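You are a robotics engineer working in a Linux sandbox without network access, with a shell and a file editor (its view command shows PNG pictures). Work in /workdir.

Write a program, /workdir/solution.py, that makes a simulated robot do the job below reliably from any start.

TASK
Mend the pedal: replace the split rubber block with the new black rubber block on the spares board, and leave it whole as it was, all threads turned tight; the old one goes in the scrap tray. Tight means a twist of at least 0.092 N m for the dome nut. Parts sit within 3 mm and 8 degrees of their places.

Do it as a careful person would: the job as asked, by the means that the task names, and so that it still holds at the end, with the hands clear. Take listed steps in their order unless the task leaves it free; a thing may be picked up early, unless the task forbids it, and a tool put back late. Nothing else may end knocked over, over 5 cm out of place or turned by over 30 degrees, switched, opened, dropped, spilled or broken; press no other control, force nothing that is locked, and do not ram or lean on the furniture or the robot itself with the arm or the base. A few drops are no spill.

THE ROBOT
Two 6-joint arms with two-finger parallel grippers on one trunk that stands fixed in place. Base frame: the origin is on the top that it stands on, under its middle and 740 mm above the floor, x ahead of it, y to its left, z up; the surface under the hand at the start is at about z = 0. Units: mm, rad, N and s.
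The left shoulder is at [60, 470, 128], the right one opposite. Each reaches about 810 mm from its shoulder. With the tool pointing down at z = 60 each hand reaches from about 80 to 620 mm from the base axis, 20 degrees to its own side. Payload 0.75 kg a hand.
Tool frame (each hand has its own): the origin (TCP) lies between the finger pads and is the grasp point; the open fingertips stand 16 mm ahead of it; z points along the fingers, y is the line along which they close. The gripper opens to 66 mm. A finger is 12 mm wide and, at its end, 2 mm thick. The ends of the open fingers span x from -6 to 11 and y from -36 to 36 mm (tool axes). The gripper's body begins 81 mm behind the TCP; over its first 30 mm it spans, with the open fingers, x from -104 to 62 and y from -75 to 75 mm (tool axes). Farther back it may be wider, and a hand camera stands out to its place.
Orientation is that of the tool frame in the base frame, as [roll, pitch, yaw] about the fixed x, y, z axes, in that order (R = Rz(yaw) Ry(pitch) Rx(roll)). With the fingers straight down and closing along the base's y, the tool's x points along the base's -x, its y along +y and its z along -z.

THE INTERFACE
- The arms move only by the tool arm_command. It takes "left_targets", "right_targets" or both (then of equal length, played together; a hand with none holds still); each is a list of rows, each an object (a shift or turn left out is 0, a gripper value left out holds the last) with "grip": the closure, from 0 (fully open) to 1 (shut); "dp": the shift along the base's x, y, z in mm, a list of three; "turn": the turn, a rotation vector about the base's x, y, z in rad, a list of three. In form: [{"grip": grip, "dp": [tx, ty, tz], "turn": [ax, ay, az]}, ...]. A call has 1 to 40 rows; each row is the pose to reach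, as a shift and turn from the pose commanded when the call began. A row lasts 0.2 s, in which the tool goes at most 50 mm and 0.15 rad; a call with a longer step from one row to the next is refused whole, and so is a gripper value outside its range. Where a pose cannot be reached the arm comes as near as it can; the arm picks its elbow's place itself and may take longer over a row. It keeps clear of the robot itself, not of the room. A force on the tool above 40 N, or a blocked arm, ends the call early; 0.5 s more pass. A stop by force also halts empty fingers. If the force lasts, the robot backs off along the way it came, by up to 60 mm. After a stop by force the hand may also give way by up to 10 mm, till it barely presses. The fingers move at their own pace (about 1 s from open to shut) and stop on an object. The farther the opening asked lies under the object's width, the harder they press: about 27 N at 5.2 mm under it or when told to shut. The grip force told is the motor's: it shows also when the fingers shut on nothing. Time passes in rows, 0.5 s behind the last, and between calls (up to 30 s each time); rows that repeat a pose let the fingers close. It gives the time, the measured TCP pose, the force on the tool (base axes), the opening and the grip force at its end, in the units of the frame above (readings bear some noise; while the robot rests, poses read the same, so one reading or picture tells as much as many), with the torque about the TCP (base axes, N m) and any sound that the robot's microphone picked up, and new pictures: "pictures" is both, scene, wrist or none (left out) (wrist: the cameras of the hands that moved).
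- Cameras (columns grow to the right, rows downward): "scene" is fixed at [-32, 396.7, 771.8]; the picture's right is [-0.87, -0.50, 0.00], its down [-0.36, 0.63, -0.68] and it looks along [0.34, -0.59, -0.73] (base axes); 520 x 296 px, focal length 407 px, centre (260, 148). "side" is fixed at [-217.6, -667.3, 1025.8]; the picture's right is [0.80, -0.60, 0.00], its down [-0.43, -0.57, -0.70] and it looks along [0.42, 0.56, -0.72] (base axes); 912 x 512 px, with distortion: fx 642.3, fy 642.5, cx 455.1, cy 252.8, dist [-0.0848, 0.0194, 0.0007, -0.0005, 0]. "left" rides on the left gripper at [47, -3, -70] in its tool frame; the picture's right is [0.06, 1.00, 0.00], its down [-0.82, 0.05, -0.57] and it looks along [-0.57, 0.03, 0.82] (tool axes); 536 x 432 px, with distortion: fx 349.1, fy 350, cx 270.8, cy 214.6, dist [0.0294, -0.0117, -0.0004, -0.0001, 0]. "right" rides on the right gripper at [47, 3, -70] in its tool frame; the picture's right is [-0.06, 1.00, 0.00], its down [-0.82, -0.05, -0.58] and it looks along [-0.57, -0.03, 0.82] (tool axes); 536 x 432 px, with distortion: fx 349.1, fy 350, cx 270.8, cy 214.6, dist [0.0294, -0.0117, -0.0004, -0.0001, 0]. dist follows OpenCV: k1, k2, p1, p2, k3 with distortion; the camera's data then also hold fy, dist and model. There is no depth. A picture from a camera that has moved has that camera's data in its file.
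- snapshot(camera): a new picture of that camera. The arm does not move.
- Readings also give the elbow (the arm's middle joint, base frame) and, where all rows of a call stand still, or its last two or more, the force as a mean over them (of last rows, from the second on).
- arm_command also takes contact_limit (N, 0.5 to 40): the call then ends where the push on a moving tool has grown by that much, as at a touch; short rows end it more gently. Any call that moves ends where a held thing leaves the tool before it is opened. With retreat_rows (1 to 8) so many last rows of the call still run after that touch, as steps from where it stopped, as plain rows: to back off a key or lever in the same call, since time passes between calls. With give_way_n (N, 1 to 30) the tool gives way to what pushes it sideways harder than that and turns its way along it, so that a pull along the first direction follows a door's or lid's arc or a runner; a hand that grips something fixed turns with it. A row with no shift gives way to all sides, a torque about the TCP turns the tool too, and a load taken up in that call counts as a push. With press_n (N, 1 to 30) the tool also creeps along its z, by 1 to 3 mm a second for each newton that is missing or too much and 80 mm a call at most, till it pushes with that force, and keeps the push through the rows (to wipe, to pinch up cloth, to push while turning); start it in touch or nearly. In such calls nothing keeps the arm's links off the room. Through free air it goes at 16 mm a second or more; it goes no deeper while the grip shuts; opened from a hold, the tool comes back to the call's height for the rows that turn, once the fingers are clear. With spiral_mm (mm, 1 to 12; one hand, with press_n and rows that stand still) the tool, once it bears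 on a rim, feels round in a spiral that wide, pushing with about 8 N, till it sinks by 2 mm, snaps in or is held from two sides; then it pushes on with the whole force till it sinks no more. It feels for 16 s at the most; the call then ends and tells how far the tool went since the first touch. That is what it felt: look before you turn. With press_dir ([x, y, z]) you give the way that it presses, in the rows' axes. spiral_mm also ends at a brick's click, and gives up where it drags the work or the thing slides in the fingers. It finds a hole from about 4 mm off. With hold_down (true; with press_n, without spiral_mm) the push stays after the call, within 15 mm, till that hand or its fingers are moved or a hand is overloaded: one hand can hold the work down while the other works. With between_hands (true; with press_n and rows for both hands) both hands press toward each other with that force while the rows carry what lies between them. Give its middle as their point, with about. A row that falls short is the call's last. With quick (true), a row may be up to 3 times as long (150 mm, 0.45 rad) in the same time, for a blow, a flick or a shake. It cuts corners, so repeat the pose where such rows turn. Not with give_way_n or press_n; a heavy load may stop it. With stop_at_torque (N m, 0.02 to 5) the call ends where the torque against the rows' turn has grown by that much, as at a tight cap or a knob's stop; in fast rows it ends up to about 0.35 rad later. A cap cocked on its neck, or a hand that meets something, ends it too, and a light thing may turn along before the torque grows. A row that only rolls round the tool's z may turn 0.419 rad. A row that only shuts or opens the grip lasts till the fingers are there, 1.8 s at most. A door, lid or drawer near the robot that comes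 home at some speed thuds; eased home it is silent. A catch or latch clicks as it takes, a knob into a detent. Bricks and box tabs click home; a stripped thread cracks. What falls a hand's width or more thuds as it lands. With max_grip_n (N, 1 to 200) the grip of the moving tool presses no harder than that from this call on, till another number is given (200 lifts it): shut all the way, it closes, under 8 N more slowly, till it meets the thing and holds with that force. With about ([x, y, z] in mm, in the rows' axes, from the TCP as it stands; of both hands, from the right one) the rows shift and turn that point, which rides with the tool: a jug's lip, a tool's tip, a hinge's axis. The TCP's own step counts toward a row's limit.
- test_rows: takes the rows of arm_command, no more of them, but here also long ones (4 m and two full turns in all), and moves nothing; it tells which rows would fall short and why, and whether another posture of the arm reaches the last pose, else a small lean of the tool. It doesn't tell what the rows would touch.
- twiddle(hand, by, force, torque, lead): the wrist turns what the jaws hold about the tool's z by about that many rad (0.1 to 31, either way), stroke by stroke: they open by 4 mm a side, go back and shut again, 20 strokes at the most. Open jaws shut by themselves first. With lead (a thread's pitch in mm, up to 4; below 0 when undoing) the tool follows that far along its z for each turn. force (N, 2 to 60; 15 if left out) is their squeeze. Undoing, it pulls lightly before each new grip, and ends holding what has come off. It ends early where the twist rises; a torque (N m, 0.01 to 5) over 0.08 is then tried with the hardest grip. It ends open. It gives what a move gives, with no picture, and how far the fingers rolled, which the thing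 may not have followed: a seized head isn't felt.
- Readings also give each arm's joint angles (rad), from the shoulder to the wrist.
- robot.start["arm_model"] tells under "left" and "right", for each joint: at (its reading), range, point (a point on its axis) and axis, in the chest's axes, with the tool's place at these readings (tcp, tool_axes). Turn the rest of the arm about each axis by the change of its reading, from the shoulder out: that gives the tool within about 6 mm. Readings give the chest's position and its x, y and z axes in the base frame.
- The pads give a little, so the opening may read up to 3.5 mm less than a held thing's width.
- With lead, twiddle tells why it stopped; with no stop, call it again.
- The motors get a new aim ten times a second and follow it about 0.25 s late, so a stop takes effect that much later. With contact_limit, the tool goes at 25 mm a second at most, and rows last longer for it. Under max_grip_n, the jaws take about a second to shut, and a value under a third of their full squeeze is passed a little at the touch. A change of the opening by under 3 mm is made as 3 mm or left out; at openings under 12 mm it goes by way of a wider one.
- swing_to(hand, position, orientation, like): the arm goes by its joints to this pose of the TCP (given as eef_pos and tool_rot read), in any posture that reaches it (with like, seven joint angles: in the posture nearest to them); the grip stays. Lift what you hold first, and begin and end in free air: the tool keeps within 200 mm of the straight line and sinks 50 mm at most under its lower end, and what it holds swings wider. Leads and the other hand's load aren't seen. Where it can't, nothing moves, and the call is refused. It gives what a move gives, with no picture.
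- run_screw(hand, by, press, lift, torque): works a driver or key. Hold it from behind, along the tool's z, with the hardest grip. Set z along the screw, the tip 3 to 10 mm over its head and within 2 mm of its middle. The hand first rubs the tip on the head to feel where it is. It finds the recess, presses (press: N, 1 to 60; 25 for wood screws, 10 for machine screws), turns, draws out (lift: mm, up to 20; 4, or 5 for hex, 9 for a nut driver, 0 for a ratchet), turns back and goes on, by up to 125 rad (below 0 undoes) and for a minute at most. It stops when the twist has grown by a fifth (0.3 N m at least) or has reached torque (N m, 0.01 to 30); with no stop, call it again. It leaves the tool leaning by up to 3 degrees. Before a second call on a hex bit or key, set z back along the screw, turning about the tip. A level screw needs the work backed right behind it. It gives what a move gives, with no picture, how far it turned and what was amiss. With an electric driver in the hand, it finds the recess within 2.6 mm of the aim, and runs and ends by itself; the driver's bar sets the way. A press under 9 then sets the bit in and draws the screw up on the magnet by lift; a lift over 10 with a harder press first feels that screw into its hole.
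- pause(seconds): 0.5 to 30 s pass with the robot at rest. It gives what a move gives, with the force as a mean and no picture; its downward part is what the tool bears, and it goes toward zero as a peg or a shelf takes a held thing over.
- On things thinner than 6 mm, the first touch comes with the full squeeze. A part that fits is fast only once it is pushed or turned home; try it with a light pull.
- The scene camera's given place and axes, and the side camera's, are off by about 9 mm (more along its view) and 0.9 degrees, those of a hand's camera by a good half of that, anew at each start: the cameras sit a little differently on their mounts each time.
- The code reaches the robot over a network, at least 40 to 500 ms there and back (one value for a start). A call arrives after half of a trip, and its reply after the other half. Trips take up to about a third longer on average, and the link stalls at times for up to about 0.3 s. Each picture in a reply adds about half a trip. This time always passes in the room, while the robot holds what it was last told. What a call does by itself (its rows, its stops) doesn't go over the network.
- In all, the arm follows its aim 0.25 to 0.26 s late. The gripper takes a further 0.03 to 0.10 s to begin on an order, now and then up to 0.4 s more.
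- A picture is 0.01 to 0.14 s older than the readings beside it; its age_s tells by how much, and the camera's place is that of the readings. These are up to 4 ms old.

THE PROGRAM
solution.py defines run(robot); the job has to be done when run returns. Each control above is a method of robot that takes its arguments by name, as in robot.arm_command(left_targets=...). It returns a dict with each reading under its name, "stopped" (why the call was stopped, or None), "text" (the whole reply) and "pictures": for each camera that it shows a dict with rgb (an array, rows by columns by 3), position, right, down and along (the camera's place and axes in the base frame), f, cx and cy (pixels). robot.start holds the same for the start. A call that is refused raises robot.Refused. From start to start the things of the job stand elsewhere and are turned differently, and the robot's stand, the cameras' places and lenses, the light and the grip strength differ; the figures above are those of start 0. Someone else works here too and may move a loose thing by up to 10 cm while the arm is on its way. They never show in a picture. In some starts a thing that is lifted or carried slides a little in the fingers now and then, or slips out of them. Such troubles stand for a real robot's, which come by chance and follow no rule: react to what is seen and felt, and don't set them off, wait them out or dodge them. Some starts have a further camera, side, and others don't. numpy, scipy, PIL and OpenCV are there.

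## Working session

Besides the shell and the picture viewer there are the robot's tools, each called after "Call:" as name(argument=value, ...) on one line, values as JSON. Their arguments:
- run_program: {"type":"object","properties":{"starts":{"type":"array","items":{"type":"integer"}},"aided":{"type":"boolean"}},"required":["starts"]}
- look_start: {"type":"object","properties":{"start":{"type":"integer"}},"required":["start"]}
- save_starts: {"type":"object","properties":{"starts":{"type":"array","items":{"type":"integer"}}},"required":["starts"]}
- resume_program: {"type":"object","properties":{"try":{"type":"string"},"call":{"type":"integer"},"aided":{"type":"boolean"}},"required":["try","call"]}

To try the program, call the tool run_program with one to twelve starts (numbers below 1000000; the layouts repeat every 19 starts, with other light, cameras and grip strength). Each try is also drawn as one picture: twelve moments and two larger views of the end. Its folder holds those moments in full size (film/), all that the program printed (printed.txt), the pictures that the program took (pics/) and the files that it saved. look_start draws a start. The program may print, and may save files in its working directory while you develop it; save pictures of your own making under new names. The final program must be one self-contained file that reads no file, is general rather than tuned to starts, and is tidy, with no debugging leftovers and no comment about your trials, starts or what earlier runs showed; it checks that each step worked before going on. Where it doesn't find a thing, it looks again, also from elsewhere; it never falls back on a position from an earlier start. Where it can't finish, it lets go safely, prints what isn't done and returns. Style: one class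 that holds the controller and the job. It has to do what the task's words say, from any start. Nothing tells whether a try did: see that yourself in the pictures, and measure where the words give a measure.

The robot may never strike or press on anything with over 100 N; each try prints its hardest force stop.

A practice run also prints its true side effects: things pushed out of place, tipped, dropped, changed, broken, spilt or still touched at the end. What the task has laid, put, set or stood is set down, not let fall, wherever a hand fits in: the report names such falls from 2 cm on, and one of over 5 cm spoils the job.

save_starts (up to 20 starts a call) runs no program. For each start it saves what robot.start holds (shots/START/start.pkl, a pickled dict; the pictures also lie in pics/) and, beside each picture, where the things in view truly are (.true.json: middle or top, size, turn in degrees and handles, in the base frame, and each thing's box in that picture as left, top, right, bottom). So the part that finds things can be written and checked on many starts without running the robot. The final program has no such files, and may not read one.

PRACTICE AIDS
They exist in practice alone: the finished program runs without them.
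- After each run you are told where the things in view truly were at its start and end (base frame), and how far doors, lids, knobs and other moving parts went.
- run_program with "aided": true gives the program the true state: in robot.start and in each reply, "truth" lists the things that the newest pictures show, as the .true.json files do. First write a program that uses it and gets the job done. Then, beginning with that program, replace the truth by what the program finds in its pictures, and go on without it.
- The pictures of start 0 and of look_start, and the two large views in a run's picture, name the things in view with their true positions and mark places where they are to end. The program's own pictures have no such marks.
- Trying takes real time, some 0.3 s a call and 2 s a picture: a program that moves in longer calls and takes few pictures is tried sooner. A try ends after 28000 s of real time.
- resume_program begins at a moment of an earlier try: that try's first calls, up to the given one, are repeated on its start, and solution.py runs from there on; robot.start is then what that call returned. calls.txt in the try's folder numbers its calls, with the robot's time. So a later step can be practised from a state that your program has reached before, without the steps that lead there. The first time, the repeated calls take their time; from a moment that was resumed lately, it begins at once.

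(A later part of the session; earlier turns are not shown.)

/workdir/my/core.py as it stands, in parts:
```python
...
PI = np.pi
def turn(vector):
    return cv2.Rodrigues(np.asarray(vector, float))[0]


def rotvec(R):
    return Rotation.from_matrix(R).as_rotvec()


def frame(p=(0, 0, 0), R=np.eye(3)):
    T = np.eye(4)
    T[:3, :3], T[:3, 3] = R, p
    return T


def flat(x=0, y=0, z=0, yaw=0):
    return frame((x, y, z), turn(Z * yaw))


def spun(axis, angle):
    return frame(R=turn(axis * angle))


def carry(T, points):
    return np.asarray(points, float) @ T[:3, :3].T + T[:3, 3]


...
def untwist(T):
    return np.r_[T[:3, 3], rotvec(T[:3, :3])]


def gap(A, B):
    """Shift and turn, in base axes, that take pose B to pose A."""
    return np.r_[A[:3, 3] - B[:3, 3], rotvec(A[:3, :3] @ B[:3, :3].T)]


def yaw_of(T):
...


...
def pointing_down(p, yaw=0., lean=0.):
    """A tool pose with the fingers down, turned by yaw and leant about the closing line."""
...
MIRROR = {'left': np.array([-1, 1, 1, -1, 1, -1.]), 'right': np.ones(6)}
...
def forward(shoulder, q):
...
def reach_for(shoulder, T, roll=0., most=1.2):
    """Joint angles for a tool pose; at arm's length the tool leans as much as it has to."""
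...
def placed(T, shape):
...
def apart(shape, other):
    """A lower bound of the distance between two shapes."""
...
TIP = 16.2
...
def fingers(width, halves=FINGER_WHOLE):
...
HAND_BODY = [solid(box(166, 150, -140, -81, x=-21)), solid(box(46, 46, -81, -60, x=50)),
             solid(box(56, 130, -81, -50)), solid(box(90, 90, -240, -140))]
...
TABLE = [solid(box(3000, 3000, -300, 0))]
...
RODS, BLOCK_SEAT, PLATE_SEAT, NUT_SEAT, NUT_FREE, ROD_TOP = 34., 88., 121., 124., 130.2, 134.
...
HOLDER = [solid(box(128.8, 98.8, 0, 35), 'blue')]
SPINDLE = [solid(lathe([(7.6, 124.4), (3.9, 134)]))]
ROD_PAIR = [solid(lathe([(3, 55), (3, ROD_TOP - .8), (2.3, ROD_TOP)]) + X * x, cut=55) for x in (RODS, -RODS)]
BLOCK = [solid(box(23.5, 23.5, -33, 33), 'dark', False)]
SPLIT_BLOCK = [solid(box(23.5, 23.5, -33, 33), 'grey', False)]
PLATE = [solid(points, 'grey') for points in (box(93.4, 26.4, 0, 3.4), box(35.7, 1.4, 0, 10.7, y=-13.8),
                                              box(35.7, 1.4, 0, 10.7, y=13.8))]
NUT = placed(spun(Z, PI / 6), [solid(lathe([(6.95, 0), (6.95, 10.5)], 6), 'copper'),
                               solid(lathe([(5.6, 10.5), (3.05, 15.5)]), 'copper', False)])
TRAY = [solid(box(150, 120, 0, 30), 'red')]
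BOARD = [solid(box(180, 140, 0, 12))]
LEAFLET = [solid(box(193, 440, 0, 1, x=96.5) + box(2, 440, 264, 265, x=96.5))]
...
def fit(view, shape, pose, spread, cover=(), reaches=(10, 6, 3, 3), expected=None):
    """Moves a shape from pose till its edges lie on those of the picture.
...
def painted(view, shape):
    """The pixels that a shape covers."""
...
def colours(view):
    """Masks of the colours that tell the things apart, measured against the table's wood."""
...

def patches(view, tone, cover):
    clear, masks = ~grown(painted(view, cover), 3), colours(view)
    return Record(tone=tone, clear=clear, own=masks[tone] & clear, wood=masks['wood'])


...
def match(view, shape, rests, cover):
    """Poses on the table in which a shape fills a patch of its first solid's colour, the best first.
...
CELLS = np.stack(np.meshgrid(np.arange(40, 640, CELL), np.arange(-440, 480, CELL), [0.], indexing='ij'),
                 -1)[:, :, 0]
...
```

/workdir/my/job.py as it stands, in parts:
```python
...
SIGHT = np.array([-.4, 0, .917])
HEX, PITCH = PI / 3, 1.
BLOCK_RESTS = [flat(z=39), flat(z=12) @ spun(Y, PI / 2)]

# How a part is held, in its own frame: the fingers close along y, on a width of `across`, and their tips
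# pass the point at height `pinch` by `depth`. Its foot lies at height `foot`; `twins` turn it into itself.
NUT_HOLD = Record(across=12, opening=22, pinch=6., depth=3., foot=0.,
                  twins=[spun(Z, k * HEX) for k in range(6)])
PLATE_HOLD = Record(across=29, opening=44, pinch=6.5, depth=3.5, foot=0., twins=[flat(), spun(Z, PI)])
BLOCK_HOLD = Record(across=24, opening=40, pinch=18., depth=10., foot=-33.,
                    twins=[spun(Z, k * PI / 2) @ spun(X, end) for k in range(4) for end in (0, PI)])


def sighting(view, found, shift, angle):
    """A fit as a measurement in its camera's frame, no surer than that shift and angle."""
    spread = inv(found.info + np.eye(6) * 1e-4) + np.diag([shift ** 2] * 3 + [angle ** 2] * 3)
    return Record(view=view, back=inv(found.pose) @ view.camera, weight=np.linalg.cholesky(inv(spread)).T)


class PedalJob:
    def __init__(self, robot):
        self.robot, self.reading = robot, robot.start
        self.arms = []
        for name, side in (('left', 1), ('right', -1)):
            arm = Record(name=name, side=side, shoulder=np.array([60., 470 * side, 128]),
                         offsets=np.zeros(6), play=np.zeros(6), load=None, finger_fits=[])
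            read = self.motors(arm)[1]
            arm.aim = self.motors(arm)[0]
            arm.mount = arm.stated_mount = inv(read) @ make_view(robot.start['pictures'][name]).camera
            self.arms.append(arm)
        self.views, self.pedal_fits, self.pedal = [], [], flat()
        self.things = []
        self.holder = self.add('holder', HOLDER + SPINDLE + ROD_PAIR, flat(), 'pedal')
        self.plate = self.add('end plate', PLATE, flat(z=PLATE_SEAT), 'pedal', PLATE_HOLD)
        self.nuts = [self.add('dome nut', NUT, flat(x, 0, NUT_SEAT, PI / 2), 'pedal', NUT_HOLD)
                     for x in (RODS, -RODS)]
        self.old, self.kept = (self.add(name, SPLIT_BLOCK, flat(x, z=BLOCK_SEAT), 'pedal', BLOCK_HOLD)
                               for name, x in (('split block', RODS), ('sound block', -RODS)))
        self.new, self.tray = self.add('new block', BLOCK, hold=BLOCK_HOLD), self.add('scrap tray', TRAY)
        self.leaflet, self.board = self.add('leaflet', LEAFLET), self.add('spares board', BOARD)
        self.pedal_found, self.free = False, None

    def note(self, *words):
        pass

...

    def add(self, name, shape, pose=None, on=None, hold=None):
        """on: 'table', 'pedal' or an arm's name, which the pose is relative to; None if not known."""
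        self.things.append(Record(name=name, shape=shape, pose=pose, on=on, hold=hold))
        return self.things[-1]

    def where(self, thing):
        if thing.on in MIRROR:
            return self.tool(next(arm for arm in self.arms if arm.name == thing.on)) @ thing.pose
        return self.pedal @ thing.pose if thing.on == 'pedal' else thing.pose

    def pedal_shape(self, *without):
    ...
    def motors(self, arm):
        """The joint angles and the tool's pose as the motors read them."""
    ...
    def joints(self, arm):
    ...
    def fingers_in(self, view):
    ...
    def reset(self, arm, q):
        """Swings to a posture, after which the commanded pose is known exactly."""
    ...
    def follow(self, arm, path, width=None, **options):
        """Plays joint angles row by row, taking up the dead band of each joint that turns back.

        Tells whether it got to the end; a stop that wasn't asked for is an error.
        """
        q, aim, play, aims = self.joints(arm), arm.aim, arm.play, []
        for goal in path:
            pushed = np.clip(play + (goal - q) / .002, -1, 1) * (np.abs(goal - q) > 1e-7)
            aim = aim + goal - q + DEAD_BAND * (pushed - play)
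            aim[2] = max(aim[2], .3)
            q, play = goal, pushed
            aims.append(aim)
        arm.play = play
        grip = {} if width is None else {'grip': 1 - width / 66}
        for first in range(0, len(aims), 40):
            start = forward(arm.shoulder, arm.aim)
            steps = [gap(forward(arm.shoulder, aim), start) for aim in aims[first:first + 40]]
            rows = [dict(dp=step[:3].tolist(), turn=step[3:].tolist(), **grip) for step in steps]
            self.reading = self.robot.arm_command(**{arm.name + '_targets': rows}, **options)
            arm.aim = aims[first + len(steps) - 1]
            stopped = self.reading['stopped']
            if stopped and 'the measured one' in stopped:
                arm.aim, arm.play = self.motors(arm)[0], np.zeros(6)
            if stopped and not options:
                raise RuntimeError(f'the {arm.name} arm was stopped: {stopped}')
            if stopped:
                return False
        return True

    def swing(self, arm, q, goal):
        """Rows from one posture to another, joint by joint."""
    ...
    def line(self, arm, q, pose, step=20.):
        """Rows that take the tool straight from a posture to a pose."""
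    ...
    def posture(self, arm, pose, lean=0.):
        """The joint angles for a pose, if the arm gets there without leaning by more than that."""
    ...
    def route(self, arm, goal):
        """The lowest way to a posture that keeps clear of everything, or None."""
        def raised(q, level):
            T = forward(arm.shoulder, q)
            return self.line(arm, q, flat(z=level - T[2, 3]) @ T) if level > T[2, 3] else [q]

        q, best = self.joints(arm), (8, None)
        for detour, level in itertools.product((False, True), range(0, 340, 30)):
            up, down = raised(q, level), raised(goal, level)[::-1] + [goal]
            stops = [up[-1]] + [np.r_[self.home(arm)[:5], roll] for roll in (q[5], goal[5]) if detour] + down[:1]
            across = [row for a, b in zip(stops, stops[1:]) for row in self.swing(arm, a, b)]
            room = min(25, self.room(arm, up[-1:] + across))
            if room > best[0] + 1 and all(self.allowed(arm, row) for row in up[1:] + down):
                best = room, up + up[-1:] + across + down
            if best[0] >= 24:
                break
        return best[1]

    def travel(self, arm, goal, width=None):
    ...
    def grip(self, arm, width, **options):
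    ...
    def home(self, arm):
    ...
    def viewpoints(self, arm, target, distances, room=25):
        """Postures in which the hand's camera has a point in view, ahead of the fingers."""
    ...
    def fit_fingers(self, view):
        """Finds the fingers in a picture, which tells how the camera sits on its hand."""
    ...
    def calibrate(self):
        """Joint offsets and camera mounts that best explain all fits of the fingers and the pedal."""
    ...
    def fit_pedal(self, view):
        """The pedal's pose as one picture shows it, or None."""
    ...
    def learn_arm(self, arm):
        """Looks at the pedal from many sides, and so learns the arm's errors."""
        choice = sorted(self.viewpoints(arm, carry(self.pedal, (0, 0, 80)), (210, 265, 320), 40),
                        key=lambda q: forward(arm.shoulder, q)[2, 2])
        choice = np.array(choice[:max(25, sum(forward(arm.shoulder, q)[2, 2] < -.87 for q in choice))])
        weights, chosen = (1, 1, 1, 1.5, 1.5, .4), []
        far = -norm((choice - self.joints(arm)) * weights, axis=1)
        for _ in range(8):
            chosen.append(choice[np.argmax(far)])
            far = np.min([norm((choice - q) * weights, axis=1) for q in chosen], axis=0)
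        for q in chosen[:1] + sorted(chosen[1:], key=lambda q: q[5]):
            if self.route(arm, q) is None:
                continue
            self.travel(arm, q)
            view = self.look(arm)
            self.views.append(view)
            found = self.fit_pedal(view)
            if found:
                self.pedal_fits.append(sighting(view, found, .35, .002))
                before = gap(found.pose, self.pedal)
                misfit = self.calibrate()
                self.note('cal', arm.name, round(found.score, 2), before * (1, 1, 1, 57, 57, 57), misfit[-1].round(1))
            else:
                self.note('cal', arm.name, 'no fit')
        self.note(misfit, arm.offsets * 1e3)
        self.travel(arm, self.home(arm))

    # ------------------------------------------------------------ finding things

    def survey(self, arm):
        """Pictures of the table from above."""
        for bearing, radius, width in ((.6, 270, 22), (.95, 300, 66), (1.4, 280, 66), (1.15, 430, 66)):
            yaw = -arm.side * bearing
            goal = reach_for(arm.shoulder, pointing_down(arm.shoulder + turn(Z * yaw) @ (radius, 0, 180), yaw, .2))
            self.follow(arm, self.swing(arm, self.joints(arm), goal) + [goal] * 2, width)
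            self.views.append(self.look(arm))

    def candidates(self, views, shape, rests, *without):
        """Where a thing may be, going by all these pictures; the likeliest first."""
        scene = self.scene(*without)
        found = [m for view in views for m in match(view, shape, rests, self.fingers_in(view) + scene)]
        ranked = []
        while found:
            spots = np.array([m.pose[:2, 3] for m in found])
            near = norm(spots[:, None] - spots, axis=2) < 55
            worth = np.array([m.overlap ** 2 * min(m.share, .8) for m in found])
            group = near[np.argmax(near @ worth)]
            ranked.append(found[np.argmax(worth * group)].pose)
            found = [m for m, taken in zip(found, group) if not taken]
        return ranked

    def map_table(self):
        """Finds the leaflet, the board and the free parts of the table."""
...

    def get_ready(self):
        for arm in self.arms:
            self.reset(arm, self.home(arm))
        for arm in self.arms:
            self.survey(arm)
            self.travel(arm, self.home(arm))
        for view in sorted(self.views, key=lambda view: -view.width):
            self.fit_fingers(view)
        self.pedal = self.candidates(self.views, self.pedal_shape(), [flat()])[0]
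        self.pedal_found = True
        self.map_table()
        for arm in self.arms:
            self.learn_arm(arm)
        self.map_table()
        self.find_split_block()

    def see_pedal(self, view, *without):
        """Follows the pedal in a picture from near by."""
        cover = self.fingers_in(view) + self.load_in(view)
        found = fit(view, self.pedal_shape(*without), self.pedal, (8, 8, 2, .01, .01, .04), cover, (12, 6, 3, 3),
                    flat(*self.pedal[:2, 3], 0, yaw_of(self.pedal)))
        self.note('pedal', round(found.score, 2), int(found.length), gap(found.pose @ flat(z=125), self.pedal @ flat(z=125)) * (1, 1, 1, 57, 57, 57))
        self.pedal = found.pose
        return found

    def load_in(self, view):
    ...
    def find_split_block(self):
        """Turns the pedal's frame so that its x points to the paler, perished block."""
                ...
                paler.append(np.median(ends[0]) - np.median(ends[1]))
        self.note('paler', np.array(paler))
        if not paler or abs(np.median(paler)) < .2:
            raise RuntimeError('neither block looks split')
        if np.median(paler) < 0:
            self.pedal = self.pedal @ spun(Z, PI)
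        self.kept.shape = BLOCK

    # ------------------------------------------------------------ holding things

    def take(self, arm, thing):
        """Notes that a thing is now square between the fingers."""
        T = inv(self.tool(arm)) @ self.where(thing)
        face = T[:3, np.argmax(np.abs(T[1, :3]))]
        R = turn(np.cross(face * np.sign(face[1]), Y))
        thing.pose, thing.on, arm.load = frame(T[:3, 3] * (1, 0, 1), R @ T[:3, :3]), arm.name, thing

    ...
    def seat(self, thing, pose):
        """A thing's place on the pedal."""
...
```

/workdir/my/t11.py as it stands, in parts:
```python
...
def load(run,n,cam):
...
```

```bash
cd /workdir/my; df -h /workdir | tail -1; python - <<'EOF'
s=open('job.py').read()
def rep(a,b):
    global s
    assert s.count(a)==1,(s.count(a),a)
    s=s.replace(a,b)
head=s[:s.index("    # ------------------------------------------------------------ holding things")]
s=head
rep(s[s.index("HEX, PITCH"):s.index("def sighting")],'''HEX, PITCH = PI / 3, 1.
TIGHT = .15  # N m as read at the wrist: the 0.092 that is asked for, plus the reading's noise and friction

# How a part is held, in its own frame: the fingers close along y, on a width of `across`, and their tips
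# pass the point at height `pinch` by `depth`. Its foot lies at height `foot`; `twins` turn it into itself.
NUT_HOLD = Record(across=12, opening=22, pinch=6., depth=3., foot=0.,
                  twins=[spun(Z, k * HEX) for k in range(6)])
PLATE_HOLD = Record(across=29, opening=44, pinch=6.5, depth=3.5, foot=0., twins=[flat(), spun(Z, PI)])
BLOCK_HOLD = Record(across=24, opening=40, pinch=18., depth=10., foot=-33.,
                    twins=[spun(Z, k * PI / 2) @ spun(X, end) for k in range(4) for end in (0, PI)])

# The ways in which things may rest on a level top.
NUT_RESTS = [flat(), spun(Z, HEX / 2)] + [flat(z=6.5) @ spun(Y, end) @ flat(z=-7) for end in (PI / 2, -PI / 2)]
BLOCK_RESTS = [flat(z=33), flat(z=12) @ spun(Y, PI / 2)]


''')
rep(s[s.index("        self.holder = self.add("):s.index("    def note(")],'''        self.holder = self.add('holder', HOLDER + SPINDLE + ROD_PAIR, flat())
        self.plate = self.add('end plate', PLATE, flat(z=PLATE_SEAT), PLATE_HOLD)
        self.nuts = [self.add(name, NUT, flat(x, 0, NUT_SEAT, PI / 2), NUT_HOLD, NUT_RESTS)
                     for name, x in (('first dome nut', RODS), ('second dome nut', -RODS))]
        self.old, self.kept = (self.add(name, SPLIT_BLOCK, flat(x, z=BLOCK_SEAT), BLOCK_HOLD, BLOCK_RESTS)
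                               for name, x in (('split block', RODS), ('sound block', -RODS)))
        self.new = self.add('new block', BLOCK, None, BLOCK_HOLD, BLOCK_RESTS)
        self.new.seat = self.old.seat
        for nut in self.nuts:
            nut.seat = flat(nut.pose[0, 3], z=NUT_FREE)
        self.tray = self.add('scrap tray', TRAY)
        self.leaflet, self.board = self.add('leaflet', LEAFLET), self.add('spares board', BOARD)
        self.pedal_found, self.free = False, None

''')
rep(s[s.index("    def add(self"):s.index("    def where(")],'''    def add(self, name, shape, seat=None, hold=None, rests=(flat(),)):
        """A thing is `on` the 'table', the 'pedal' or an arm, which its pose is relative to, or not yet found.

        seat: its pose on the pedal, if it begins there. It isn't `sure` when it has to be looked for.
        """
        self.things.append(Record(name=name, shape=shape, hold=hold, rests=rests, seat=seat, pose=seat,
                                  on=None if seat is None else 'pedal', sure=seat is not None))
        return self.things[-1]

    def holder_of(self, thing):
        return next((arm for arm in self.arms if arm.load is thing), None)

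''')
rep('''        if thing.on in MIRROR:
            return self.tool(next(arm for arm in self.arms if arm.name == thing.on)) @ thing.pose
''','''        if thing.on == 'arm':
            return self.tool(self.holder_of(thing)) @ thing.pose
''')
rep('''            if stopped:
                return False
''','''            if stopped:
                return False
            if 'out of reach' in self.reading['text']:
                raise RuntimeError(f'the {arm.name} arm fell short')
''')
rep('''            if stopped and not options:
''','''            if stopped and not (options and 'torque' in stopped):
''')
rep("range(0, 340, 30)","range(130, 350, 30)")
rep('''            if found:
                self.pedal_fits.append(sighting(view, found, .35, .002))
                before = gap(found.pose, self.pedal)
                misfit = self.calibrate()
                self.note('cal', arm.name, round(found.score, 2), before * (1, 1, 1, 57, 57, 57), misfit[-1].round(1))
            else:
                self.note('cal', arm.name, 'no fit')
        self.note(misfit, arm.offsets * 1e3)
        self.travel(arm, self.home(arm))
''','''            self.note('cal', arm.name, found and (round(found.score, 2), gap(found.pose, self.pedal) * (1, 1, 1, 57, 57, 57)))
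            if found:
                self.pedal_fits.append(sighting(view, found, .35, .002))
                misfits = self.calibrate()
        self.travel(arm, self.home(arm))
        self.note('misfits', misfits, arm.offsets * 1e3)
        if sum(s.view.arm is arm for s in self.pedal_fits) < 3 or np.percentile(misfits, 80) > 10:
            raise RuntimeError(f'the {arm.name} hand\\'s pictures of the pedal do not agree')
''')
rep("        weights, chosen = (1, 1, 1, 1.5, 1.5, .4), []\n","        weights, chosen, misfits = (1, 1, 1, 1.5, 1.5, .4), [], None\n")
rep(s[s.index("    def survey(self, arm)"):s.index("    def candidates(")],'''    def survey(self):
        """Pictures of the table from above."""
        views = []
        for arm in self.arms:
            self.use(arm)
            self.travel(arm, self.home(arm))
            for bearing, radius, width in ((.6, 270, 22), (.95, 300, 66), (1.4, 280, 66), (1.15, 430, 66)):
                yaw = -arm.side * bearing
                pose = pointing_down(arm.shoulder + turn(Z * yaw) @ (radius, 0, 180), yaw, .2)
                goal = reach_for(arm.shoulder, pose)
                self.follow(arm, self.swing(arm, self.joints(arm), goal) + [goal] * 2, None if arm.load else width)
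                views.append(self.look(arm))
        return views

''')
rep(s[s.index("    def get_ready(self)"):s.index("    def see_pedal(")],'''    def locate_pedal(self, views):
        found = self.candidates(views, self.pedal_shape(), [flat()], *self.things)
        if not found:
            raise RuntimeError('the pedal is not to be seen')
        self.pedal = found[0] @ spun(Z, PI * (found[0][:3, 0] @ self.pedal[:3, 0] < 0))
        self.pedal_found = True

    def get_ready(self):
        self.views, self.pedal_fits = [], []
        for arm in self.arms:
            self.reset(arm, self.home(arm))
        self.views = self.survey()
        for view in sorted(self.views, key=lambda view: -view.width):
            self.fit_fingers(view)
        self.locate_pedal(self.views)
        self.map_table()
        for arm in self.arms:
            self.use(arm)
            self.learn_arm(arm)
        self.map_table()
        self.find_split_block()
        self.holder.sure = True

''')
rep('''        self.pedal = found.pose
        return found
''','''        if found.score < .33:
            raise RuntimeError('the pedal is not where it was')
        self.pedal = found.pose
''')
s+='''    def support(self, point, thing):
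        """The height of the top that a thing at this point stands on."""
        for below, height in ((self.holder, 35), (self.tray, 4), (self.board, 12)):
            if below.on and below is not thing and thing is not self.tray:
                if (placed(self.where(below), below.shape)[0].planes @ np.r_[point[:2], 3, 1] < 0).all():
                    return height
        return 0

    def track(self, view, thing):
        """Follows a thing in a picture from near by, and tells whether it is there."""
        there = self.where(thing)
        level = frame(there[:3, 3])
        spread = (1, 1, 4, .02, .02, .15) if thing.on == 'pedal' else (8, 8, 1, .005, .005, .15)
        hand = self.fingers_in(view) + self.load_in(view)
        found = fit(view, placed(inv(level) @ there, thing.shape), level, spread,
                    hand + self.scene(thing, self.board), (8, 4, 3) if thing.on == 'pedal' else (20, 12, 6, 3, 3))
        there = found.pose @ inv(level) @ there
        fill = filled(view, placed(there, thing.shape), hand)
        self.note('track', thing.name, round(found.score, 2), int(found.length), round(fill, 2), gap(found.pose, level) * (1, 1, 1, 57, 57, 57))
        if found.score < .25 or fill < .4:
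            return False
        thing.pose = inv(self.pedal) @ there if thing.on == 'pedal' else there
        return True

    def see(self, view, thing):
        if thing.on == 'pedal':
            self.see_pedal(view)
        elif not self.track(view, thing):
            raise RuntimeError(f'the {thing.name} is not where it was')

    def look_at(self, point, distances, which=0):
        """A picture of a point from one of the handiest viewpoints of the nearer free hand."""
        for arm in sorted(self.arms, key=lambda arm: (arm.load is not None, norm(point - arm.shoulder))):
            choice = sorted(self.viewpoints(arm, point, distances, 30),
                            key=lambda q: 8 * forward(arm.shoulder, q)[2, 2] + .3 * abs(q[5]))
            if choice:
                self.use(arm)
                self.travel(arm, choice[which % len(choice)], None if arm.load else 66)
                return self.look(arm)
        raise RuntimeError('no hand gets a view')

    def find_pedal(self):
        for which in range(3):
            if which == 2:
                self.locate_pedal(self.survey())
            found = self.fit_pedal(self.look_at(carry(self.pedal, Z * 80), (265, 320), 5 * which))
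            if found:
                self.pedal, self.holder.sure = flat(*found.pose[:2, 3], 0, yaw_of(found.pose)), True
                return
        raise RuntimeError('the pedal is not to be seen')

    def inspect(self, thing, pose):
        """Looks closely for a thing round a pose on the table, and tells whether it is there."""
        thing.pose, thing.on = pose, 'table'
        view = self.look_at(pose[:3, 3], (190, 240), self.tries)
        cover = self.fingers_in(view) + self.load_in(view) + self.scene(thing, self.board)
        for m in match(view, thing.shape, thing.rests, cover)[:3]:
            ray = view.camera[:3, 3] - m.pose[:3, 3]
            raised = [(height, frame(ray / ray[2] * height) @ m.pose) for height in (35, 12, 4, 0)]
            thing.pose = next((T for height, T in raised if self.support(T[:3, 3], thing) == height), m.pose)
            self.note('match', m.overlap, m.share, thing.pose[:3, 3], m.pose[2, 2])
            if norm(gap(thing.pose, pose)[:2]) < 130 and self.track(view, thing):
                return True
        thing.pose = pose
        return False

    def find(self, thing):
        """Makes sure where a thing is: on its rod, where it was last, or anywhere on the table."""
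        if not self.holder.sure:
            self.find_pedal()
        if not thing.sure and thing.on == 'pedal':
            view = self.look_at(self.where(thing)[:3, 3], (150, 190), self.tries)
            self.see_pedal(view, thing)
            thing.sure = self.track(view, thing)
        if not thing.sure and thing.on:
            thing.sure = self.inspect(thing, flat(*self.where(thing)[:2, 3], 0) @ thing.rests[0])
        for fresh in (thing.on is not None, True):
            if not thing.sure:
                poses = self.candidates(self.survey() if fresh else self.views, thing.shape, thing.rests,
                                        thing, self.board)
                thing.sure = any(self.inspect(thing, pose) for pose in poses[:3])
        if not thing.sure:
            raise RuntimeError(f'the {thing.name} is not to be seen')

    # ------------------------------------------------------------ holding things

    def take(self, arm, thing):
        """Notes that a thing is now square between the fingers."""
        T = inv(self.tool(arm)) @ self.where(thing)
        face = T[:3, np.argmax(np.abs(T[1, :3]))]
        R = turn(np.cross(face * np.sign(face[1]), Y))
        thing.pose, thing.on, arm.load = frame(T[:3, 3] * (1, 0, 1), R @ T[:3, :3]), 'arm', thing

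    def leave(self, arm):
        """Notes that the held thing is now on its rod, if it is over it, or else on the table."""
        thing, T = arm.load, self.where(arm.load)
        thing.pose, thing.on, arm.load = T, 'table', None
        T = inv(self.pedal) @ T
        if norm(gap(T, thing.seat)[:2]) < 6:
            thing.pose, thing.on = flat(*thing.seat[:3, 3], yaw_of(T)), 'pedal'

    def holds(self, arm, thing):
        return -3.6 < self.width(arm) - thing.hold.across < 2.5

    def see_load(self, view):
        """Measures how the held thing lies between the fingers."""
        thing, pinch = view.arm.load, flat(z=TIP - 4)
        if not self.holds(view.arm, thing):
            raise RuntimeError(f'the {thing.name} has slipped out')
        there, inside = view.camera @ inv(view.arm.mount) @ pinch, inv(pinch) @ thing.pose
        spread = (2, .3, 2, .005, .02 if thing.shape is NUT else .06, .01)
        found = fit(view, placed(inside, thing.shape), there, spread, self.fingers_in(view), (12, 6, 3, 3))
        self.note('load', round(found.score, 2), int(found.length), untwist(inv(there) @ found.pose) * (1, 1, 1, 57, 57, 57))
        thing.pose = pinch @ inv(there) @ found.pose @ inside

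    def strain(self, arm, pose, lift, lean=.01):
        """How awkward it is for an arm to be at a pose and to rise from it; infinite if it cannot."""
        postures = [self.posture(arm, flat(z=z) @ pose, lean) for z in (0, lift)]
        if any(q is None for q in postures):
            return np.inf
        return 2 * (1 + pose[2, 2]) + sum(.002 * q[5] ** 2 + max(0, .9 - q[2]) ** 2 for q in postures)

    def clear(self, pose, thing):
        """Whether the open hand has room round a thing at that pose."""
        scene = self.scene(thing) + TABLE
        return (apart(placed(pose, HAND_BODY), scene) > 12
                and apart(placed(pose, fingers(thing.hold.opening)), scene) > 1.5)

    def best_goal(self, arm, thing, held, place):
        """The strain and the pose of the easiest of a place's goals for a thing held like that; or None."""
        base = self.where(place.base) if place.base else flat()
        tools = [base @ goal @ inv(held) for goal in place.goals]
        strains = place.costs + np.array([self.strain(arm, tool, place.entry + 12, place.lean) for tool in tools])
        for k in np.argsort(strains)[:min(40, np.isfinite(strains).sum())]:
            if self.clear(tools[k], thing):
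                return strains[k], place.goals[k]
        return None

    def lift_for(self, thing):
        return ROD_TOP + 12 - thing.pose[2, 3] - thing.hold.foot if thing.on == 'pedal' else 25

    def best_grasp(self, thing, place):
        """The arm, the twin of the thing and the tool's pose on it that best take it to a place; or None."""
        hold, there, choices = thing.hold, self.where(thing), []
        leans = (0, .2, .4, .6, .75) if abs(there[2, 2]) > .7 else (.87, .95, 1.05)
        for arm, lean, sign, depth in itertools.product(self.arms, leans, (1, -1), (hold.depth, hold.depth / 3)):
            grasp = pointing_down(Z * hold.pinch, 0, lean * sign) @ flat(z=depth - TIP)
            for twin in hold.twins if lean <= place.steepest and (lean or sign > 0) else ():
                tool = there @ twin @ grasp
                if tool[2, 2] < -.7 and abs(tool[2, 1]) < .3:
                    strain = self.strain(arm, tool, self.lift_for(thing), place.lean) + 1 - depth / hold.depth
                    choices.append((strain, arm, twin, grasp))
        best = np.inf, None
        for strain, arm, twin, grasp in sorted(choices, key=lambda choice: choice[0]):
            if strain < best[0] - .05 and self.clear(there @ twin @ grasp, thing):
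                goal = self.best_goal(arm, thing, inv(grasp), place)
                if goal and strain + goal[0] < best[0]:
                    best = strain + goal[0], (arm, twin, grasp)
        return best[1]

    def use(self, arm):
        """Gets the other arm out of the way."""
        for other in self.arms:
            if other is not arm and norm(self.joints(other) - self.home(other)) > .2:
                self.travel(other, self.home(other))

    def come_to(self, arm, thing, target):
        """Brings the open fingers round a thing, looking on the way. target() is the tool's pose there."""
        self.use(arm)
        self.travel(arm, reach_for(arm.shoulder, target() @ flat(z=-50)), thing.hold.opening)
        for back in (50, 25):
            self.go(arm, target() @ flat(z=-back), near=2, tries=2)
            self.see(self.look(arm), thing)
        self.go(arm, target(), step=8)

    def close_on(self, arm, thing):
        self.grip(arm, 0)
        if not self.holds(arm, thing):
            thing.sure = False
            raise RuntimeError(f'the fingers missed the {thing.name}')

    def rise(self, arm, by, step=6.):
        self.follow(arm, self.line(arm, self.joints(arm), flat(z=by) @ self.tool(arm), step))

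    def pick(self, arm, thing, grasp):
        self.come_to(arm, thing, lambda: self.where(thing) @ grasp)
        self.see(self.look(arm), thing)
        self.close_on(arm, thing)
        lift = self.lift_for(thing)
        self.take(arm, thing)
        self.rise(arm, lift)

    def hover(self, arm, place, goal):
        """Brings the held thing just over its goal, looking on the way. Gives the goal in the base frame."""
        def there():
            return self.where(place.base) @ goal if place.base else goal

        def tool(height):
            return flat(z=place.entry + height) @ there() @ inv(arm.load.pose)

        self.use(arm)
        self.travel(arm, reach_for(arm.shoulder, tool(22)))
        for height, near in ((22, 2), (5, .7), (5, .7), (5, .7)):
            self.go(arm, tool(height), near=near, step=8)
            view = self.look(arm)
            self.see_load(view)
            if place.base:
                self.see(view, place.base)
            off = gap(self.tool(arm), tool(5))
            self.note('hover', off * (1, 1, 1, 57, 57, 57))
            if norm(off[:2]) < (.8 if place.entry else 4) and height == 5:
                break
        return there()

    def lower(self, arm, pose, step=2.):
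        """Lowers the held thing toward a pose, and tells by how much it stays above."""
        self.follow(arm, self.line(arm, self.joints(arm), pose @ inv(arm.load.pose), step))
        off = gap(self.where(arm.load), pose)
        self.note('lower', off * (1, 1, 1, 57, 57, 57), self.reading[arm.name + '_wrist_force'])
        return off[2]

    def thread(self, arm, goal, entry):
        """Gets the held thing onto the end of its rod, feeling round for the hole if it stays on the rim."""
        target = flat(z=entry - 7) @ goal
        if self.lower(arm, target) > 4:
            q, tool = self.joints(arm), self.tool(arm)
            circles = [radius * turn(Z * angle)[:, 0] for radius in (1.2, 2.4) for angle in np.arange(11) * PI / 5]
            self.follow(arm, [reach_for(arm.shoulder, frame(step) @ tool, q[5]) for step in circles + [0 * X] * 2])
            self.note('felt', gap(self.where(arm.load), target) * (1, 1, 1, 57, 57, 57), self.reading[arm.name + '_wrist_force'])
            if gap(self.where(arm.load), target)[2] > 5:
                raise RuntimeError(f'the {arm.load.name} does not go onto its rod')
        if entry > 7:
            self.lower(arm, flat(z=4) @ goal, 5)

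    def withdraw(self, arm):
        self.follow(arm, self.line(arm, self.joints(arm), self.tool(arm) @ flat(z=-35), 8))

    def put(self, arm, place, goal):
        thing = arm.load
        goal = self.hover(arm, place, goal)
        if place.entry:
            self.thread(arm, goal, place.entry)
        if not 0 < place.entry <= 7 and self.lower(arm, flat(z=-3) @ goal) > 6.5:
            self.free[norm(CELLS - goal[:3, 3] * (1, 1, 0), axis=2) < 40] = 0
            raise RuntimeError(f'something is in the {thing.name}\\'s way')
        self.leave(arm)
        self.grip(arm, thing.hold.opening)
        self.withdraw(arm)
        view, thing.sure = self.look(arm), False
        if thing.on == 'pedal':
            self.see_pedal(view, thing)
        thing.sure = self.track(view, thing)
        if not thing.sure:
            raise RuntimeError(f'the {thing.name} is not where it was put')

    def bring(self, thing, place):
        """Takes a thing to a place, by way of the table if one grasp won't do."""
        for _ in range(3):
            self.find(thing)
            if place.base:
                self.find(place.base)
            if thing.on != 'arm':
                choice = self.best_grasp(thing, place) or self.best_grasp(thing, self.free_place(thing, place))
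                if choice is None:
                    break
                arm, twin, grasp = choice
                thing.pose = thing.pose @ twin
                self.note('grasp', thing.name, arm.name, rotvec((grasp @ spun(Y, PI))[:3, :3]), grasp[:3, 3])
                self.pick(arm, thing, grasp)
            arm = self.holder_of(thing)
            goal = self.best_goal(arm, thing, thing.pose, place)
            if goal and -thing.pose[2, 2] > np.cos(place.steepest + .05):
                return self.put(arm, place, goal[1])
            self.note('relay')
            self.set_down(arm, place)
        raise RuntimeError(f'there is no way to take the {thing.name} to its place')

    def set_down(self, arm, onward=None):
        place = self.free_place(arm.load, onward)
        goal = self.best_goal(arm, arm.load, arm.load.pose, place)
        if goal is None:
            raise RuntimeError(f'there is no room for the {arm.load.name}')
        self.put(arm, place, goal[1])

    # ------------------------------------------------------------ places

    def tray_place(self):
        spots = [(x, y) for x in (-30, 0, 30) for y in (-15, 0, 15)]
        yaws = np.arange(8) * PI / 4
        return Record(base=self.tray, goals=[flat(x, y, 4 + 33, yaw) for x, y in spots for yaw in yaws],
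                      costs=np.repeat(norm(spots, axis=1) / 300, len(yaws)), entry=0., lean=.03, steepest=1.1)

    def free_place(self, thing, onward=None):
        """Spots of bare table, the better the roomier and the nearer to the pedal.

        onward: the place where the thing goes next; the arm nearest to it has to reach the spot.
        """
        radius = norm(thing.shape[0].points[:, :2], axis=1).max()
        spots, free = CELLS[::4, ::4].reshape(-1, 3), self.free[::4, ::4].ravel()
        room = np.min([(spots @ s.planes[:, :3].T + s.planes[:, 3] + 3 * s.planes[:, 2]).max(1)
                       for s in self.scene(thing) if s.points[:, 2].min() < 20], axis=0)
        room = np.minimum(room - 15, free) - radius
        costs = norm(spots - self.pedal[:3, 3], axis=1) / 500 - np.minimum(room, 45) / 100
        if onward and onward.base:
            arm = self.nearer_arm(self.where(onward.base) @ onward.goals[0])
            costs += np.maximum(norm(spots - arm.shoulder * (1, 1, 0), axis=1) - 540, 0) / 100
        best = [k for k in np.argsort(costs) if room[k] > 10][:80]
        yaws = np.arange(8) * PI / 4
        return Record(base=None, goals=[flat(*spots[k][:2], -thing.hold.foot, yaw) for k in best for yaw in yaws],
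                      costs=np.repeat(costs[best] - costs.min(), len(yaws)), entry=0., lean=.08, steepest=1.1)

    def rod_place(self, thing):
        """A thing's place on the pedal."""
        nut = thing.shape is NUT
        return Record(base=self.holder, goals=[thing.seat @ twin for twin in thing.hold.twins if twin[2, 2] > 0],
                      costs=0., entry=ROD_TOP - thing.seat[2, 3] - thing.hold.foot, lean=.12 if nut else .01,
                      steepest=.45 if nut else .8)

    def nearer_arm(self, pose):
        return min(self.arms, key=lambda arm: norm(pose[:3, 3] - arm.shoulder))

    # ------------------------------------------------------------ the nuts

    def wrench(self, arm, nut, roll):
        """The tool's pose on a nut that is on its rod, with the last joint at roll."""
        hold = nut.hold
        q = reach_for(arm.shoulder, pointing_down(carry(self.where(nut), Z * (hold.pinch - hold.depth + TIP))))
        T = forward(arm.shoulder, np.r_[q[:5], roll])
        return frame(carry(self.where(nut), Z * hold.pinch), T[:3, :3]) @ flat(z=hold.depth - TIP)

    def free_roll(self, arm, nut):
        """The widest range of the last joint in which the hand turns freely on a nut."""
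        rolls, scene = np.linspace(-2.85, 2.85, 39), self.scene(nut)
        free = [apart(placed(self.wrench(arm, nut, roll), HAND_BODY), scene) > 14 for roll in rolls]
        runs = [[roll for roll, _ in run] for clear, run in itertools.groupby(zip(rolls, free), lambda pair: pair[1])
                if clear]
        run = max(runs, key=len, default=[])
        if len(run) < 10:
            raise RuntimeError(f'there is no room to turn the {nut.name}')
        return run[0], run[-1]

    def on_flats(self, arm, nut, limits):
        """The angle of the last joint, just inside the first limit, at which the fingers face the nut's flats."""
        turned = yaw_of(inv(self.wrench(arm, nut, limits[0])) @ self.where(nut))
        way = np.sign(limits[1] - limits[0])
        return limits[0] + way * (way * turned % HEX)

    def come_to_nut(self, nut, way):
        """Gives the arm whose open fingers are now round the nut, and its limits for turning that way."""
        self.find(nut)
        arm = self.nearer_arm(self.where(nut))
        limits = self.free_roll(arm, nut)[::way]
        self.come_to(arm, nut, lambda: self.wrench(arm, nut, self.on_flats(arm, nut, limits)))
        return arm, limits

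    def grip_nut(self, arm, nut, limits):
        """Takes a new grip on a nut, at the first limit of the last joint."""
        if self.width(arm) < nut.hold.opening - 4:
            self.grip(arm, nut.hold.opening)
        roll = self.on_flats(arm, nut, limits)
        self.follow(arm, self.roll(self.joints(arm), roll))
        if norm(gap(self.wrench(arm, nut, roll), self.tool(arm))[:3]) > 1.5:
            self.go(arm, self.wrench(arm, nut, roll), near=1.5, tries=3)
        self.close_on(arm, nut)

    def turn_nut(self, arm, nut, to, step=.4, **options):
        """Turns the gripped nut till the last joint is at an angle, and tells whether it got there."""
        q = self.joints(arm)
        through = self.follow(arm, self.roll(q, to, step), **options)
        angle = q[5] - self.joints(arm)[5]
        height = np.clip(nut.pose[2, 3] + angle / (2 * PI) * PITCH, NUT_SEAT, NUT_FREE)
        nut.pose = flat(*nut.seat[:2, 3], height, yaw_of(nut.pose) + angle)
        return through

    def undo(self, nut):
        """Unscrews a nut, and ends holding it over its rod."""
        arm, limits = self.come_to_nut(nut, -1)
        for _ in range(int(11 * 2 * PI / (limits[0] - limits[1] - HEX / 2))):
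            self.grip_nut(arm, nut, limits)
            self.turn_nut(arm, nut, limits[1])
            self.note('undo', nut.pose[2, 3], self.reading[arm.name + '_wrist_force'], self.width(arm))
            if nut.pose[2, 3] >= NUT_FREE:
                before = self.tool(arm)
                self.rise(arm, 14, 3)
                self.note('pull', gap(self.tool(arm), before), self.reading[arm.name + '_wrist_force'])
                if self.tool(arm)[2, 3] - before[2, 3] > 9.5 and self.holds(arm, nut):
                    nut.pose = inv(self.pedal) @ self.tool(arm) @ inv(before) @ self.where(nut)
                    return self.take(arm, nut)
                self.follow(arm, self.line(arm, self.joints(arm), before, 3))
        raise RuntimeError(f'the {nut.name} does not come off')

    def pull_on(self, arm, nut, limits):
        """Turns a nut on a little with a new grip, and gives the twist that this took."""
        roll = min(self.joints(arm)[5] - .7, limits[1] - HEX - .3)
        self.grip_nut(arm, nut, (max(roll, limits[0]), limits[1]))
        twists = []
        for _ in range(3):
            self.turn_nut(arm, nut, self.joints(arm)[5] + .07, .05)
            twists.append(self.reading[arm.name + '_wrist_torque'][2])
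        self.note('twist', twists, self.width(arm))
        if np.mean(twists) > TIGHT:
            nut.pose = nut.pose @ spun(Z, .14)
        return np.mean(twists)

    def do_up(self, nut):
        """Screws a nut down till it is tight, and gives the twist; None if it jams or finds no thread."""
        arm, limits = self.come_to_nut(nut, 1)
        for _ in range(int(12 * 2 * PI / (limits[1] - limits[0] - HEX / 2))):
            self.grip_nut(arm, nut, limits)
            through = self.turn_nut(arm, nut, limits[1], .4 if nut.pose[2, 3] > NUT_SEAT + 2 else .2,
                                    stop_at_torque=.11)
            self.note('do up', nut.pose[2, 3], through, self.reading[arm.name + '_wrist_torque'][2], self.width(arm))
            if not through and self.pull_on(arm, nut, limits) > TIGHT:
                twist = self.pull_on(arm, nut, limits)
                if twist > TIGHT:
                    break
        else:
            twist = None
        self.grip(arm, nut.hold.opening)
        self.withdraw(arm)
        view = self.look(arm)
        self.see_pedal(view, nut)
        return twist if self.track(view, nut) and nut.pose[2, 3] < NUT_SEAT + 2.5 else None

    # ------------------------------------------------------------ the steps

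    def take_off(self, thing):
        """Takes a nut or the plate off the pedal, and sets it down on the table."""
        self.find(thing)
        if thing.on == 'pedal' and thing.shape is NUT:
            self.undo(thing)
        if thing.on == 'arm':
            self.set_down(self.holder_of(thing), self.rod_place(thing))
        elif thing.on == 'pedal':
            self.bring(thing, self.free_place(thing))

    def scrap(self, thing):
        for _ in range(2):
            self.find(thing)
            self.find(self.tray)
            if thing.on == 'table' and self.support(thing.pose[:3, 3], thing) == 4:
                return
            self.bring(thing, self.tray_place())
        raise RuntimeError(f'the {thing.name} does not stay in the tray')

    def put_on(self, thing):
        """Sets a block or the plate on its rods, and checks that it sits there."""
        for _ in range(3):
            self.find(thing)
            if thing.on == 'pedal':
                offs = [gap(thing.pose, goal) for goal in self.rod_place(thing).goals]
                if any(norm(off[:3]) < 3 and norm(off[3:]) < .12 for off in offs):
                    thing.pose = flat(*thing.seat[:3, 3], yaw_of(thing.pose))
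                    return
            self.bring(thing, self.rod_place(thing))
        raise RuntimeError(f'the {thing.name} does not sit right')

    def fasten(self, nut):
        self.find(nut)
        if nut.on != 'pedal':
            self.bring(nut, self.rod_place(nut))
            nut.pose = flat(*nut.seat[:3, 3], yaw_of(nut.pose))
        twist = self.do_up(nut)
        if twist is None:
            self.undo(nut)
            raise RuntimeError(f'the {nut.name} did not run down its thread')
        print(f'The {nut.name} is tight at about {twist:.2f} N m.')

    def recover(self):
        """After a mishap: notes what has been lost, lifts the hands clear and doubts what it knew."""
        self.reading = self.robot.pause(seconds=.5)
        for arm in self.arms:
            if arm.load and not self.holds(arm, arm.load):
                arm.load.sure = False
                self.leave(arm)
            if not arm.load:
                self.grip(arm, max(22, self.width(arm) + 6) if self.width(arm) < 55 else 66)
            if self.tool(arm)[2, 3] < 225:
                self.rise(arm, 235 - self.tool(arm)[2, 3], 8)
            self.reset(arm, self.motors(arm)[0])
        self.holder.sure = False
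        for thing in self.things:
            thing.sure &= thing.on != 'table'

    def attempt(self, step, *things):
        """Runs a step till it works, and tells whether it did."""
        for self.tries in range(7):
            try:
                if self.tries:
                    self.recover()
                step(*things)
                return True
            except (RuntimeError, self.robot.Refused) as trouble:
                self.note('TROUBLE', trouble)
                print(f'Trouble: {trouble}.')
        return False

    def clear_off(self):
        """Sets down what is still held, and takes both hands away from the work."""
        for arm in self.arms:
            if arm.load:
                self.set_down(arm)
        for arm in self.arms:
            if norm(self.joints(arm) - self.home(arm)) > .2:
                self.travel(arm, self.home(arm))

    def run(self):
        first, second = self.nuts
        steps = [('find the pedal', self.get_ready),
                 ('find the scrap tray', self.find, self.tray),
                 ('find the new block', self.find, self.new),
                 ('take off the first nut', self.take_off, first),
                 ('take off the second nut', self.take_off, second),
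                 ('take off the end plate', self.take_off, self.plate),
                 ('put the split block in the tray', self.scrap, self.old),
                 ('fit the new block', self.put_on, self.new),
                 ('fit the end plate', self.put_on, self.plate),
                 ('fasten the second nut', self.fasten, second),
                 ('fasten the first nut', self.fasten, first)]
        while steps and self.attempt(*steps[0][1:]):
            del steps[0]
        self.attempt(self.clear_off)
        print('Not done: ' + '; '.join(step[0] for step in steps) + '.' if steps else 'The pedal is mended.')
'''
rep("        self.pedal_found, self.free = False, None\n","        self.pedal_found, self.free, self.tries = False, None, 0\n")
open('job.py','w').write(s)

s=open('core.py').read()
rep('''def patches(view''','''def filled(view, shape, cover):
    """The share of a shape's uncovered pixels that have its colour."""
    part = painted(view, shape) & ~painted(view, cover)
    return (part & colours(view)[shape[0].tone]).sum() / (part.sum() + 1)


def patches(view''')
open('core.py','w').write(s)
EOF
cat > harness.py <<'EOF'
import pickle,time,os,traceback,copy
from dbg import *
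class Logged:
    """records calls"""
    def __init__(s,r): s.r=r; s.start=r.start; s.Refused=r.Refused; s.n=0; s.f=open('log.txt','w'); s.truth=None
    def __getattr__(s,name):
        def call(**k):
            s.n+=1
            try: o=getattr(s.r,name)(**k)
            except s.Refused as e:
                s.note(f'#{s.n} {name} REFUSED',e); raise
            if name=='snapshot': s.truth=o.get('truth')
            h=k.get('hand') or ('left' if 'left_targets' in k else 'right' if 'right_targets' in k else None)
            if h and h+'_width' in o:
                keep=[l for l in o['text'].split('\n') if not l.startswith(('left_','right_','chest','t:','left joints','right joints'))]
                ex={a:b for a,b in k.items() if not a.endswith('_targets') and name!='swing_to'}
                s.f.write(f"#{s.n} {name[:3]} {h[0]} r{len(k.get(h+'_targets',[]))} {ex or ''} t {o['t']} p {o[h+'_eef_pos']} F {o[h+'_wrist_force']} Tz {o[h+'_wrist_torque'][2]} w {o[h+'_width']} g {o[h+'_gripper_force']} q6 {o[h+'_joint angles'][6]} {'!! '+' / '.join(keep) if keep else ''}\n")
            else: s.f.write(f"#{s.n} {name} {k if name!='test_rows' else o['text']}\n")
            s.f.flush(); return o
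        return call
    def note(s,*a): print(*a,file=s.f); s.f.flush()
from job import *
NAMES={'holder':'pedal holder','end plate':'pedal end plate','first dome nut':'dome nut','second dome nut':'dome nut','split block':'split rubber block','new block':'black rubber block','sound block':'black rubber block','scrap tray':'scrap tray'}
MID={'holder':67,'end plate':5.2,'first dome nut':7.7,'second dome nut':7.7,'scrap tray':15}
class Dev(PedalJob):
    skip=0
    def note(s,*a): s.robot.note('   ',*a)
    def state(s):
        d={k:v for k,v in s.__dict__.items() if k not in('robot','views','pedal_fits','reading')}
        d['reading']={k:v for k,v in s.reading.items() if k!='pictures'}; d['calls']=s.robot.n
        fits=[a.finger_fits for a in s.arms]
        for a in s.arms: a.finger_fits=[]
        b=pickle.dumps(d)
        for a,f in zip(s.arms,fits): a.finger_fits=f
        return b
    def look(s,arm):
        v=super().look(arm)
        os.makedirs('st',exist_ok=True)
        pickle.dump((s.state(),arm.name,cv2.imencode('.webp',v.rgb,[cv2.IMWRITE_WEBP_QUALITY,101])[1],{k:x for k,x in v.__dict__.items() if k not in('rgb','arm')},s.robot.truth),open(f'st/v{s.robot.n}.pkl','wb'))
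        if s.robot.truth and s.free is not None and len(s.pedal_fits)!=1 and getattr(s,'step',0)>0:
            for t in s.things:
                c=[u for u in s.robot.truth if u['name']==NAMES.get(t.name) and 'centre' in u]
                if t.on and c:
                    p=carry(s.where(t),Z*MID.get(t.name,0)); u=min(c,key=lambda u:norm(p-u['centre'])); e=np.array(u['centre'])-p
                    key=(t.name,tuple(u['centre']))
                    if t.on=='arm' or (norm(e)>9 and (len(c)>1 or not u['name'].startswith(('dome','black'))) and key not in s.__dict__.setdefault('told',set())):
                        s.note('truth' if t.on=='arm' else 'OFF',t.name,t.on,u['centre'],'yaw',u['yaw'],'tilt',u.get('tilt'),'err',e.round(1)); s.__dict__.setdefault('told',set()).add(key)
        return v
    def attempt(s,step,*things):
        k=s.step=getattr(s,'count',0); 
        if k<s.skip: s.count=k+1; return True
        os.makedirs('st',exist_ok=True)
        open(f'st/s{k}.pkl','wb').write(s.state())
        if k==1: pickle.dump([{a:b for a,b in v.__dict__.items() if a!='arm'}|{'name':v.arm.name} for v in s.views],open('st/views.pkl','wb'))
        s.robot.note('STEP',k,step.__name__,[t.name for t in things],'after call',s.robot.n,'t',s.reading['t'])
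        s.count=k+1
        if k>=getattr(s,'stop',99): raise SystemExit
        return super().attempt(step,*things)
def rundir(run): return sorted(glob.glob(f'/workdir/runs/{run}*'))[0]
def unstate(b,robot=None,cls=Dev):
    j=cls.__new__(cls); j.__dict__.update(pickle.loads(b)); j.views=[]; j.pedal_fits=[]
    if robot is not None: j.robot=Logged(robot); j.robot.n=j.calls; j.reading={**j.reading,**robot.start}
    else: j.robot=Record(note=print,n=j.calls)
    return j
def restore(run,k,robot=None,cls=Dev):
    d=rundir(run); j=unstate(open(f'{d}/st/s{k}.pkl','rb').read(),robot,cls)
    if os.path.exists(d+'/st/views.pkl'):
        j.views=[Record(arm=j.arms[v['name']=='right'],**v) for v in pickle.load(open(d+'/st/views.pkl','rb'))]
    j.skip=k; j.count=0
    return j
def view(run,n):
    b,name,im,d,truth=pickle.load(open(f'{rundir(run)}/st/v{n}.pkl','rb')); j=unstate(b)
    v=Record(rgb=cv2.imdecode(im,1),arm=j.arms[name=='right'],truth=truth,**d); return j,v
def go(j):
    try: j.run()
    except SystemExit: pass
    except Exception: j.note('CRASH',traceback.format_exc()); print(traceback.format_exc())
EOF
cat > ../solution.py <<'EOF'
import sys; sys.path.insert(0,'/workdir/my')
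from harness import *
def run(robot):
    go(Dev(Logged(robot)))
EOF
cat > l.sh <<'EOF'
#!/bin/bash
# l.sh run [width] [pattern]: short log of a run
for d in /workdir/runs/${1}*; do echo $d
grep -v "^    go \|^    cal " $d/log.txt | grep "^[^#]\|!!\|REFUSED" | grep "${3:-.}" | sed 's/  */ /g; s/\[ /[/g' | cut -c1-${2:-160}; done
EOF
python -c "import harness"
```

```text
/dev/vda        252G  2.6G   79G   4% /
```

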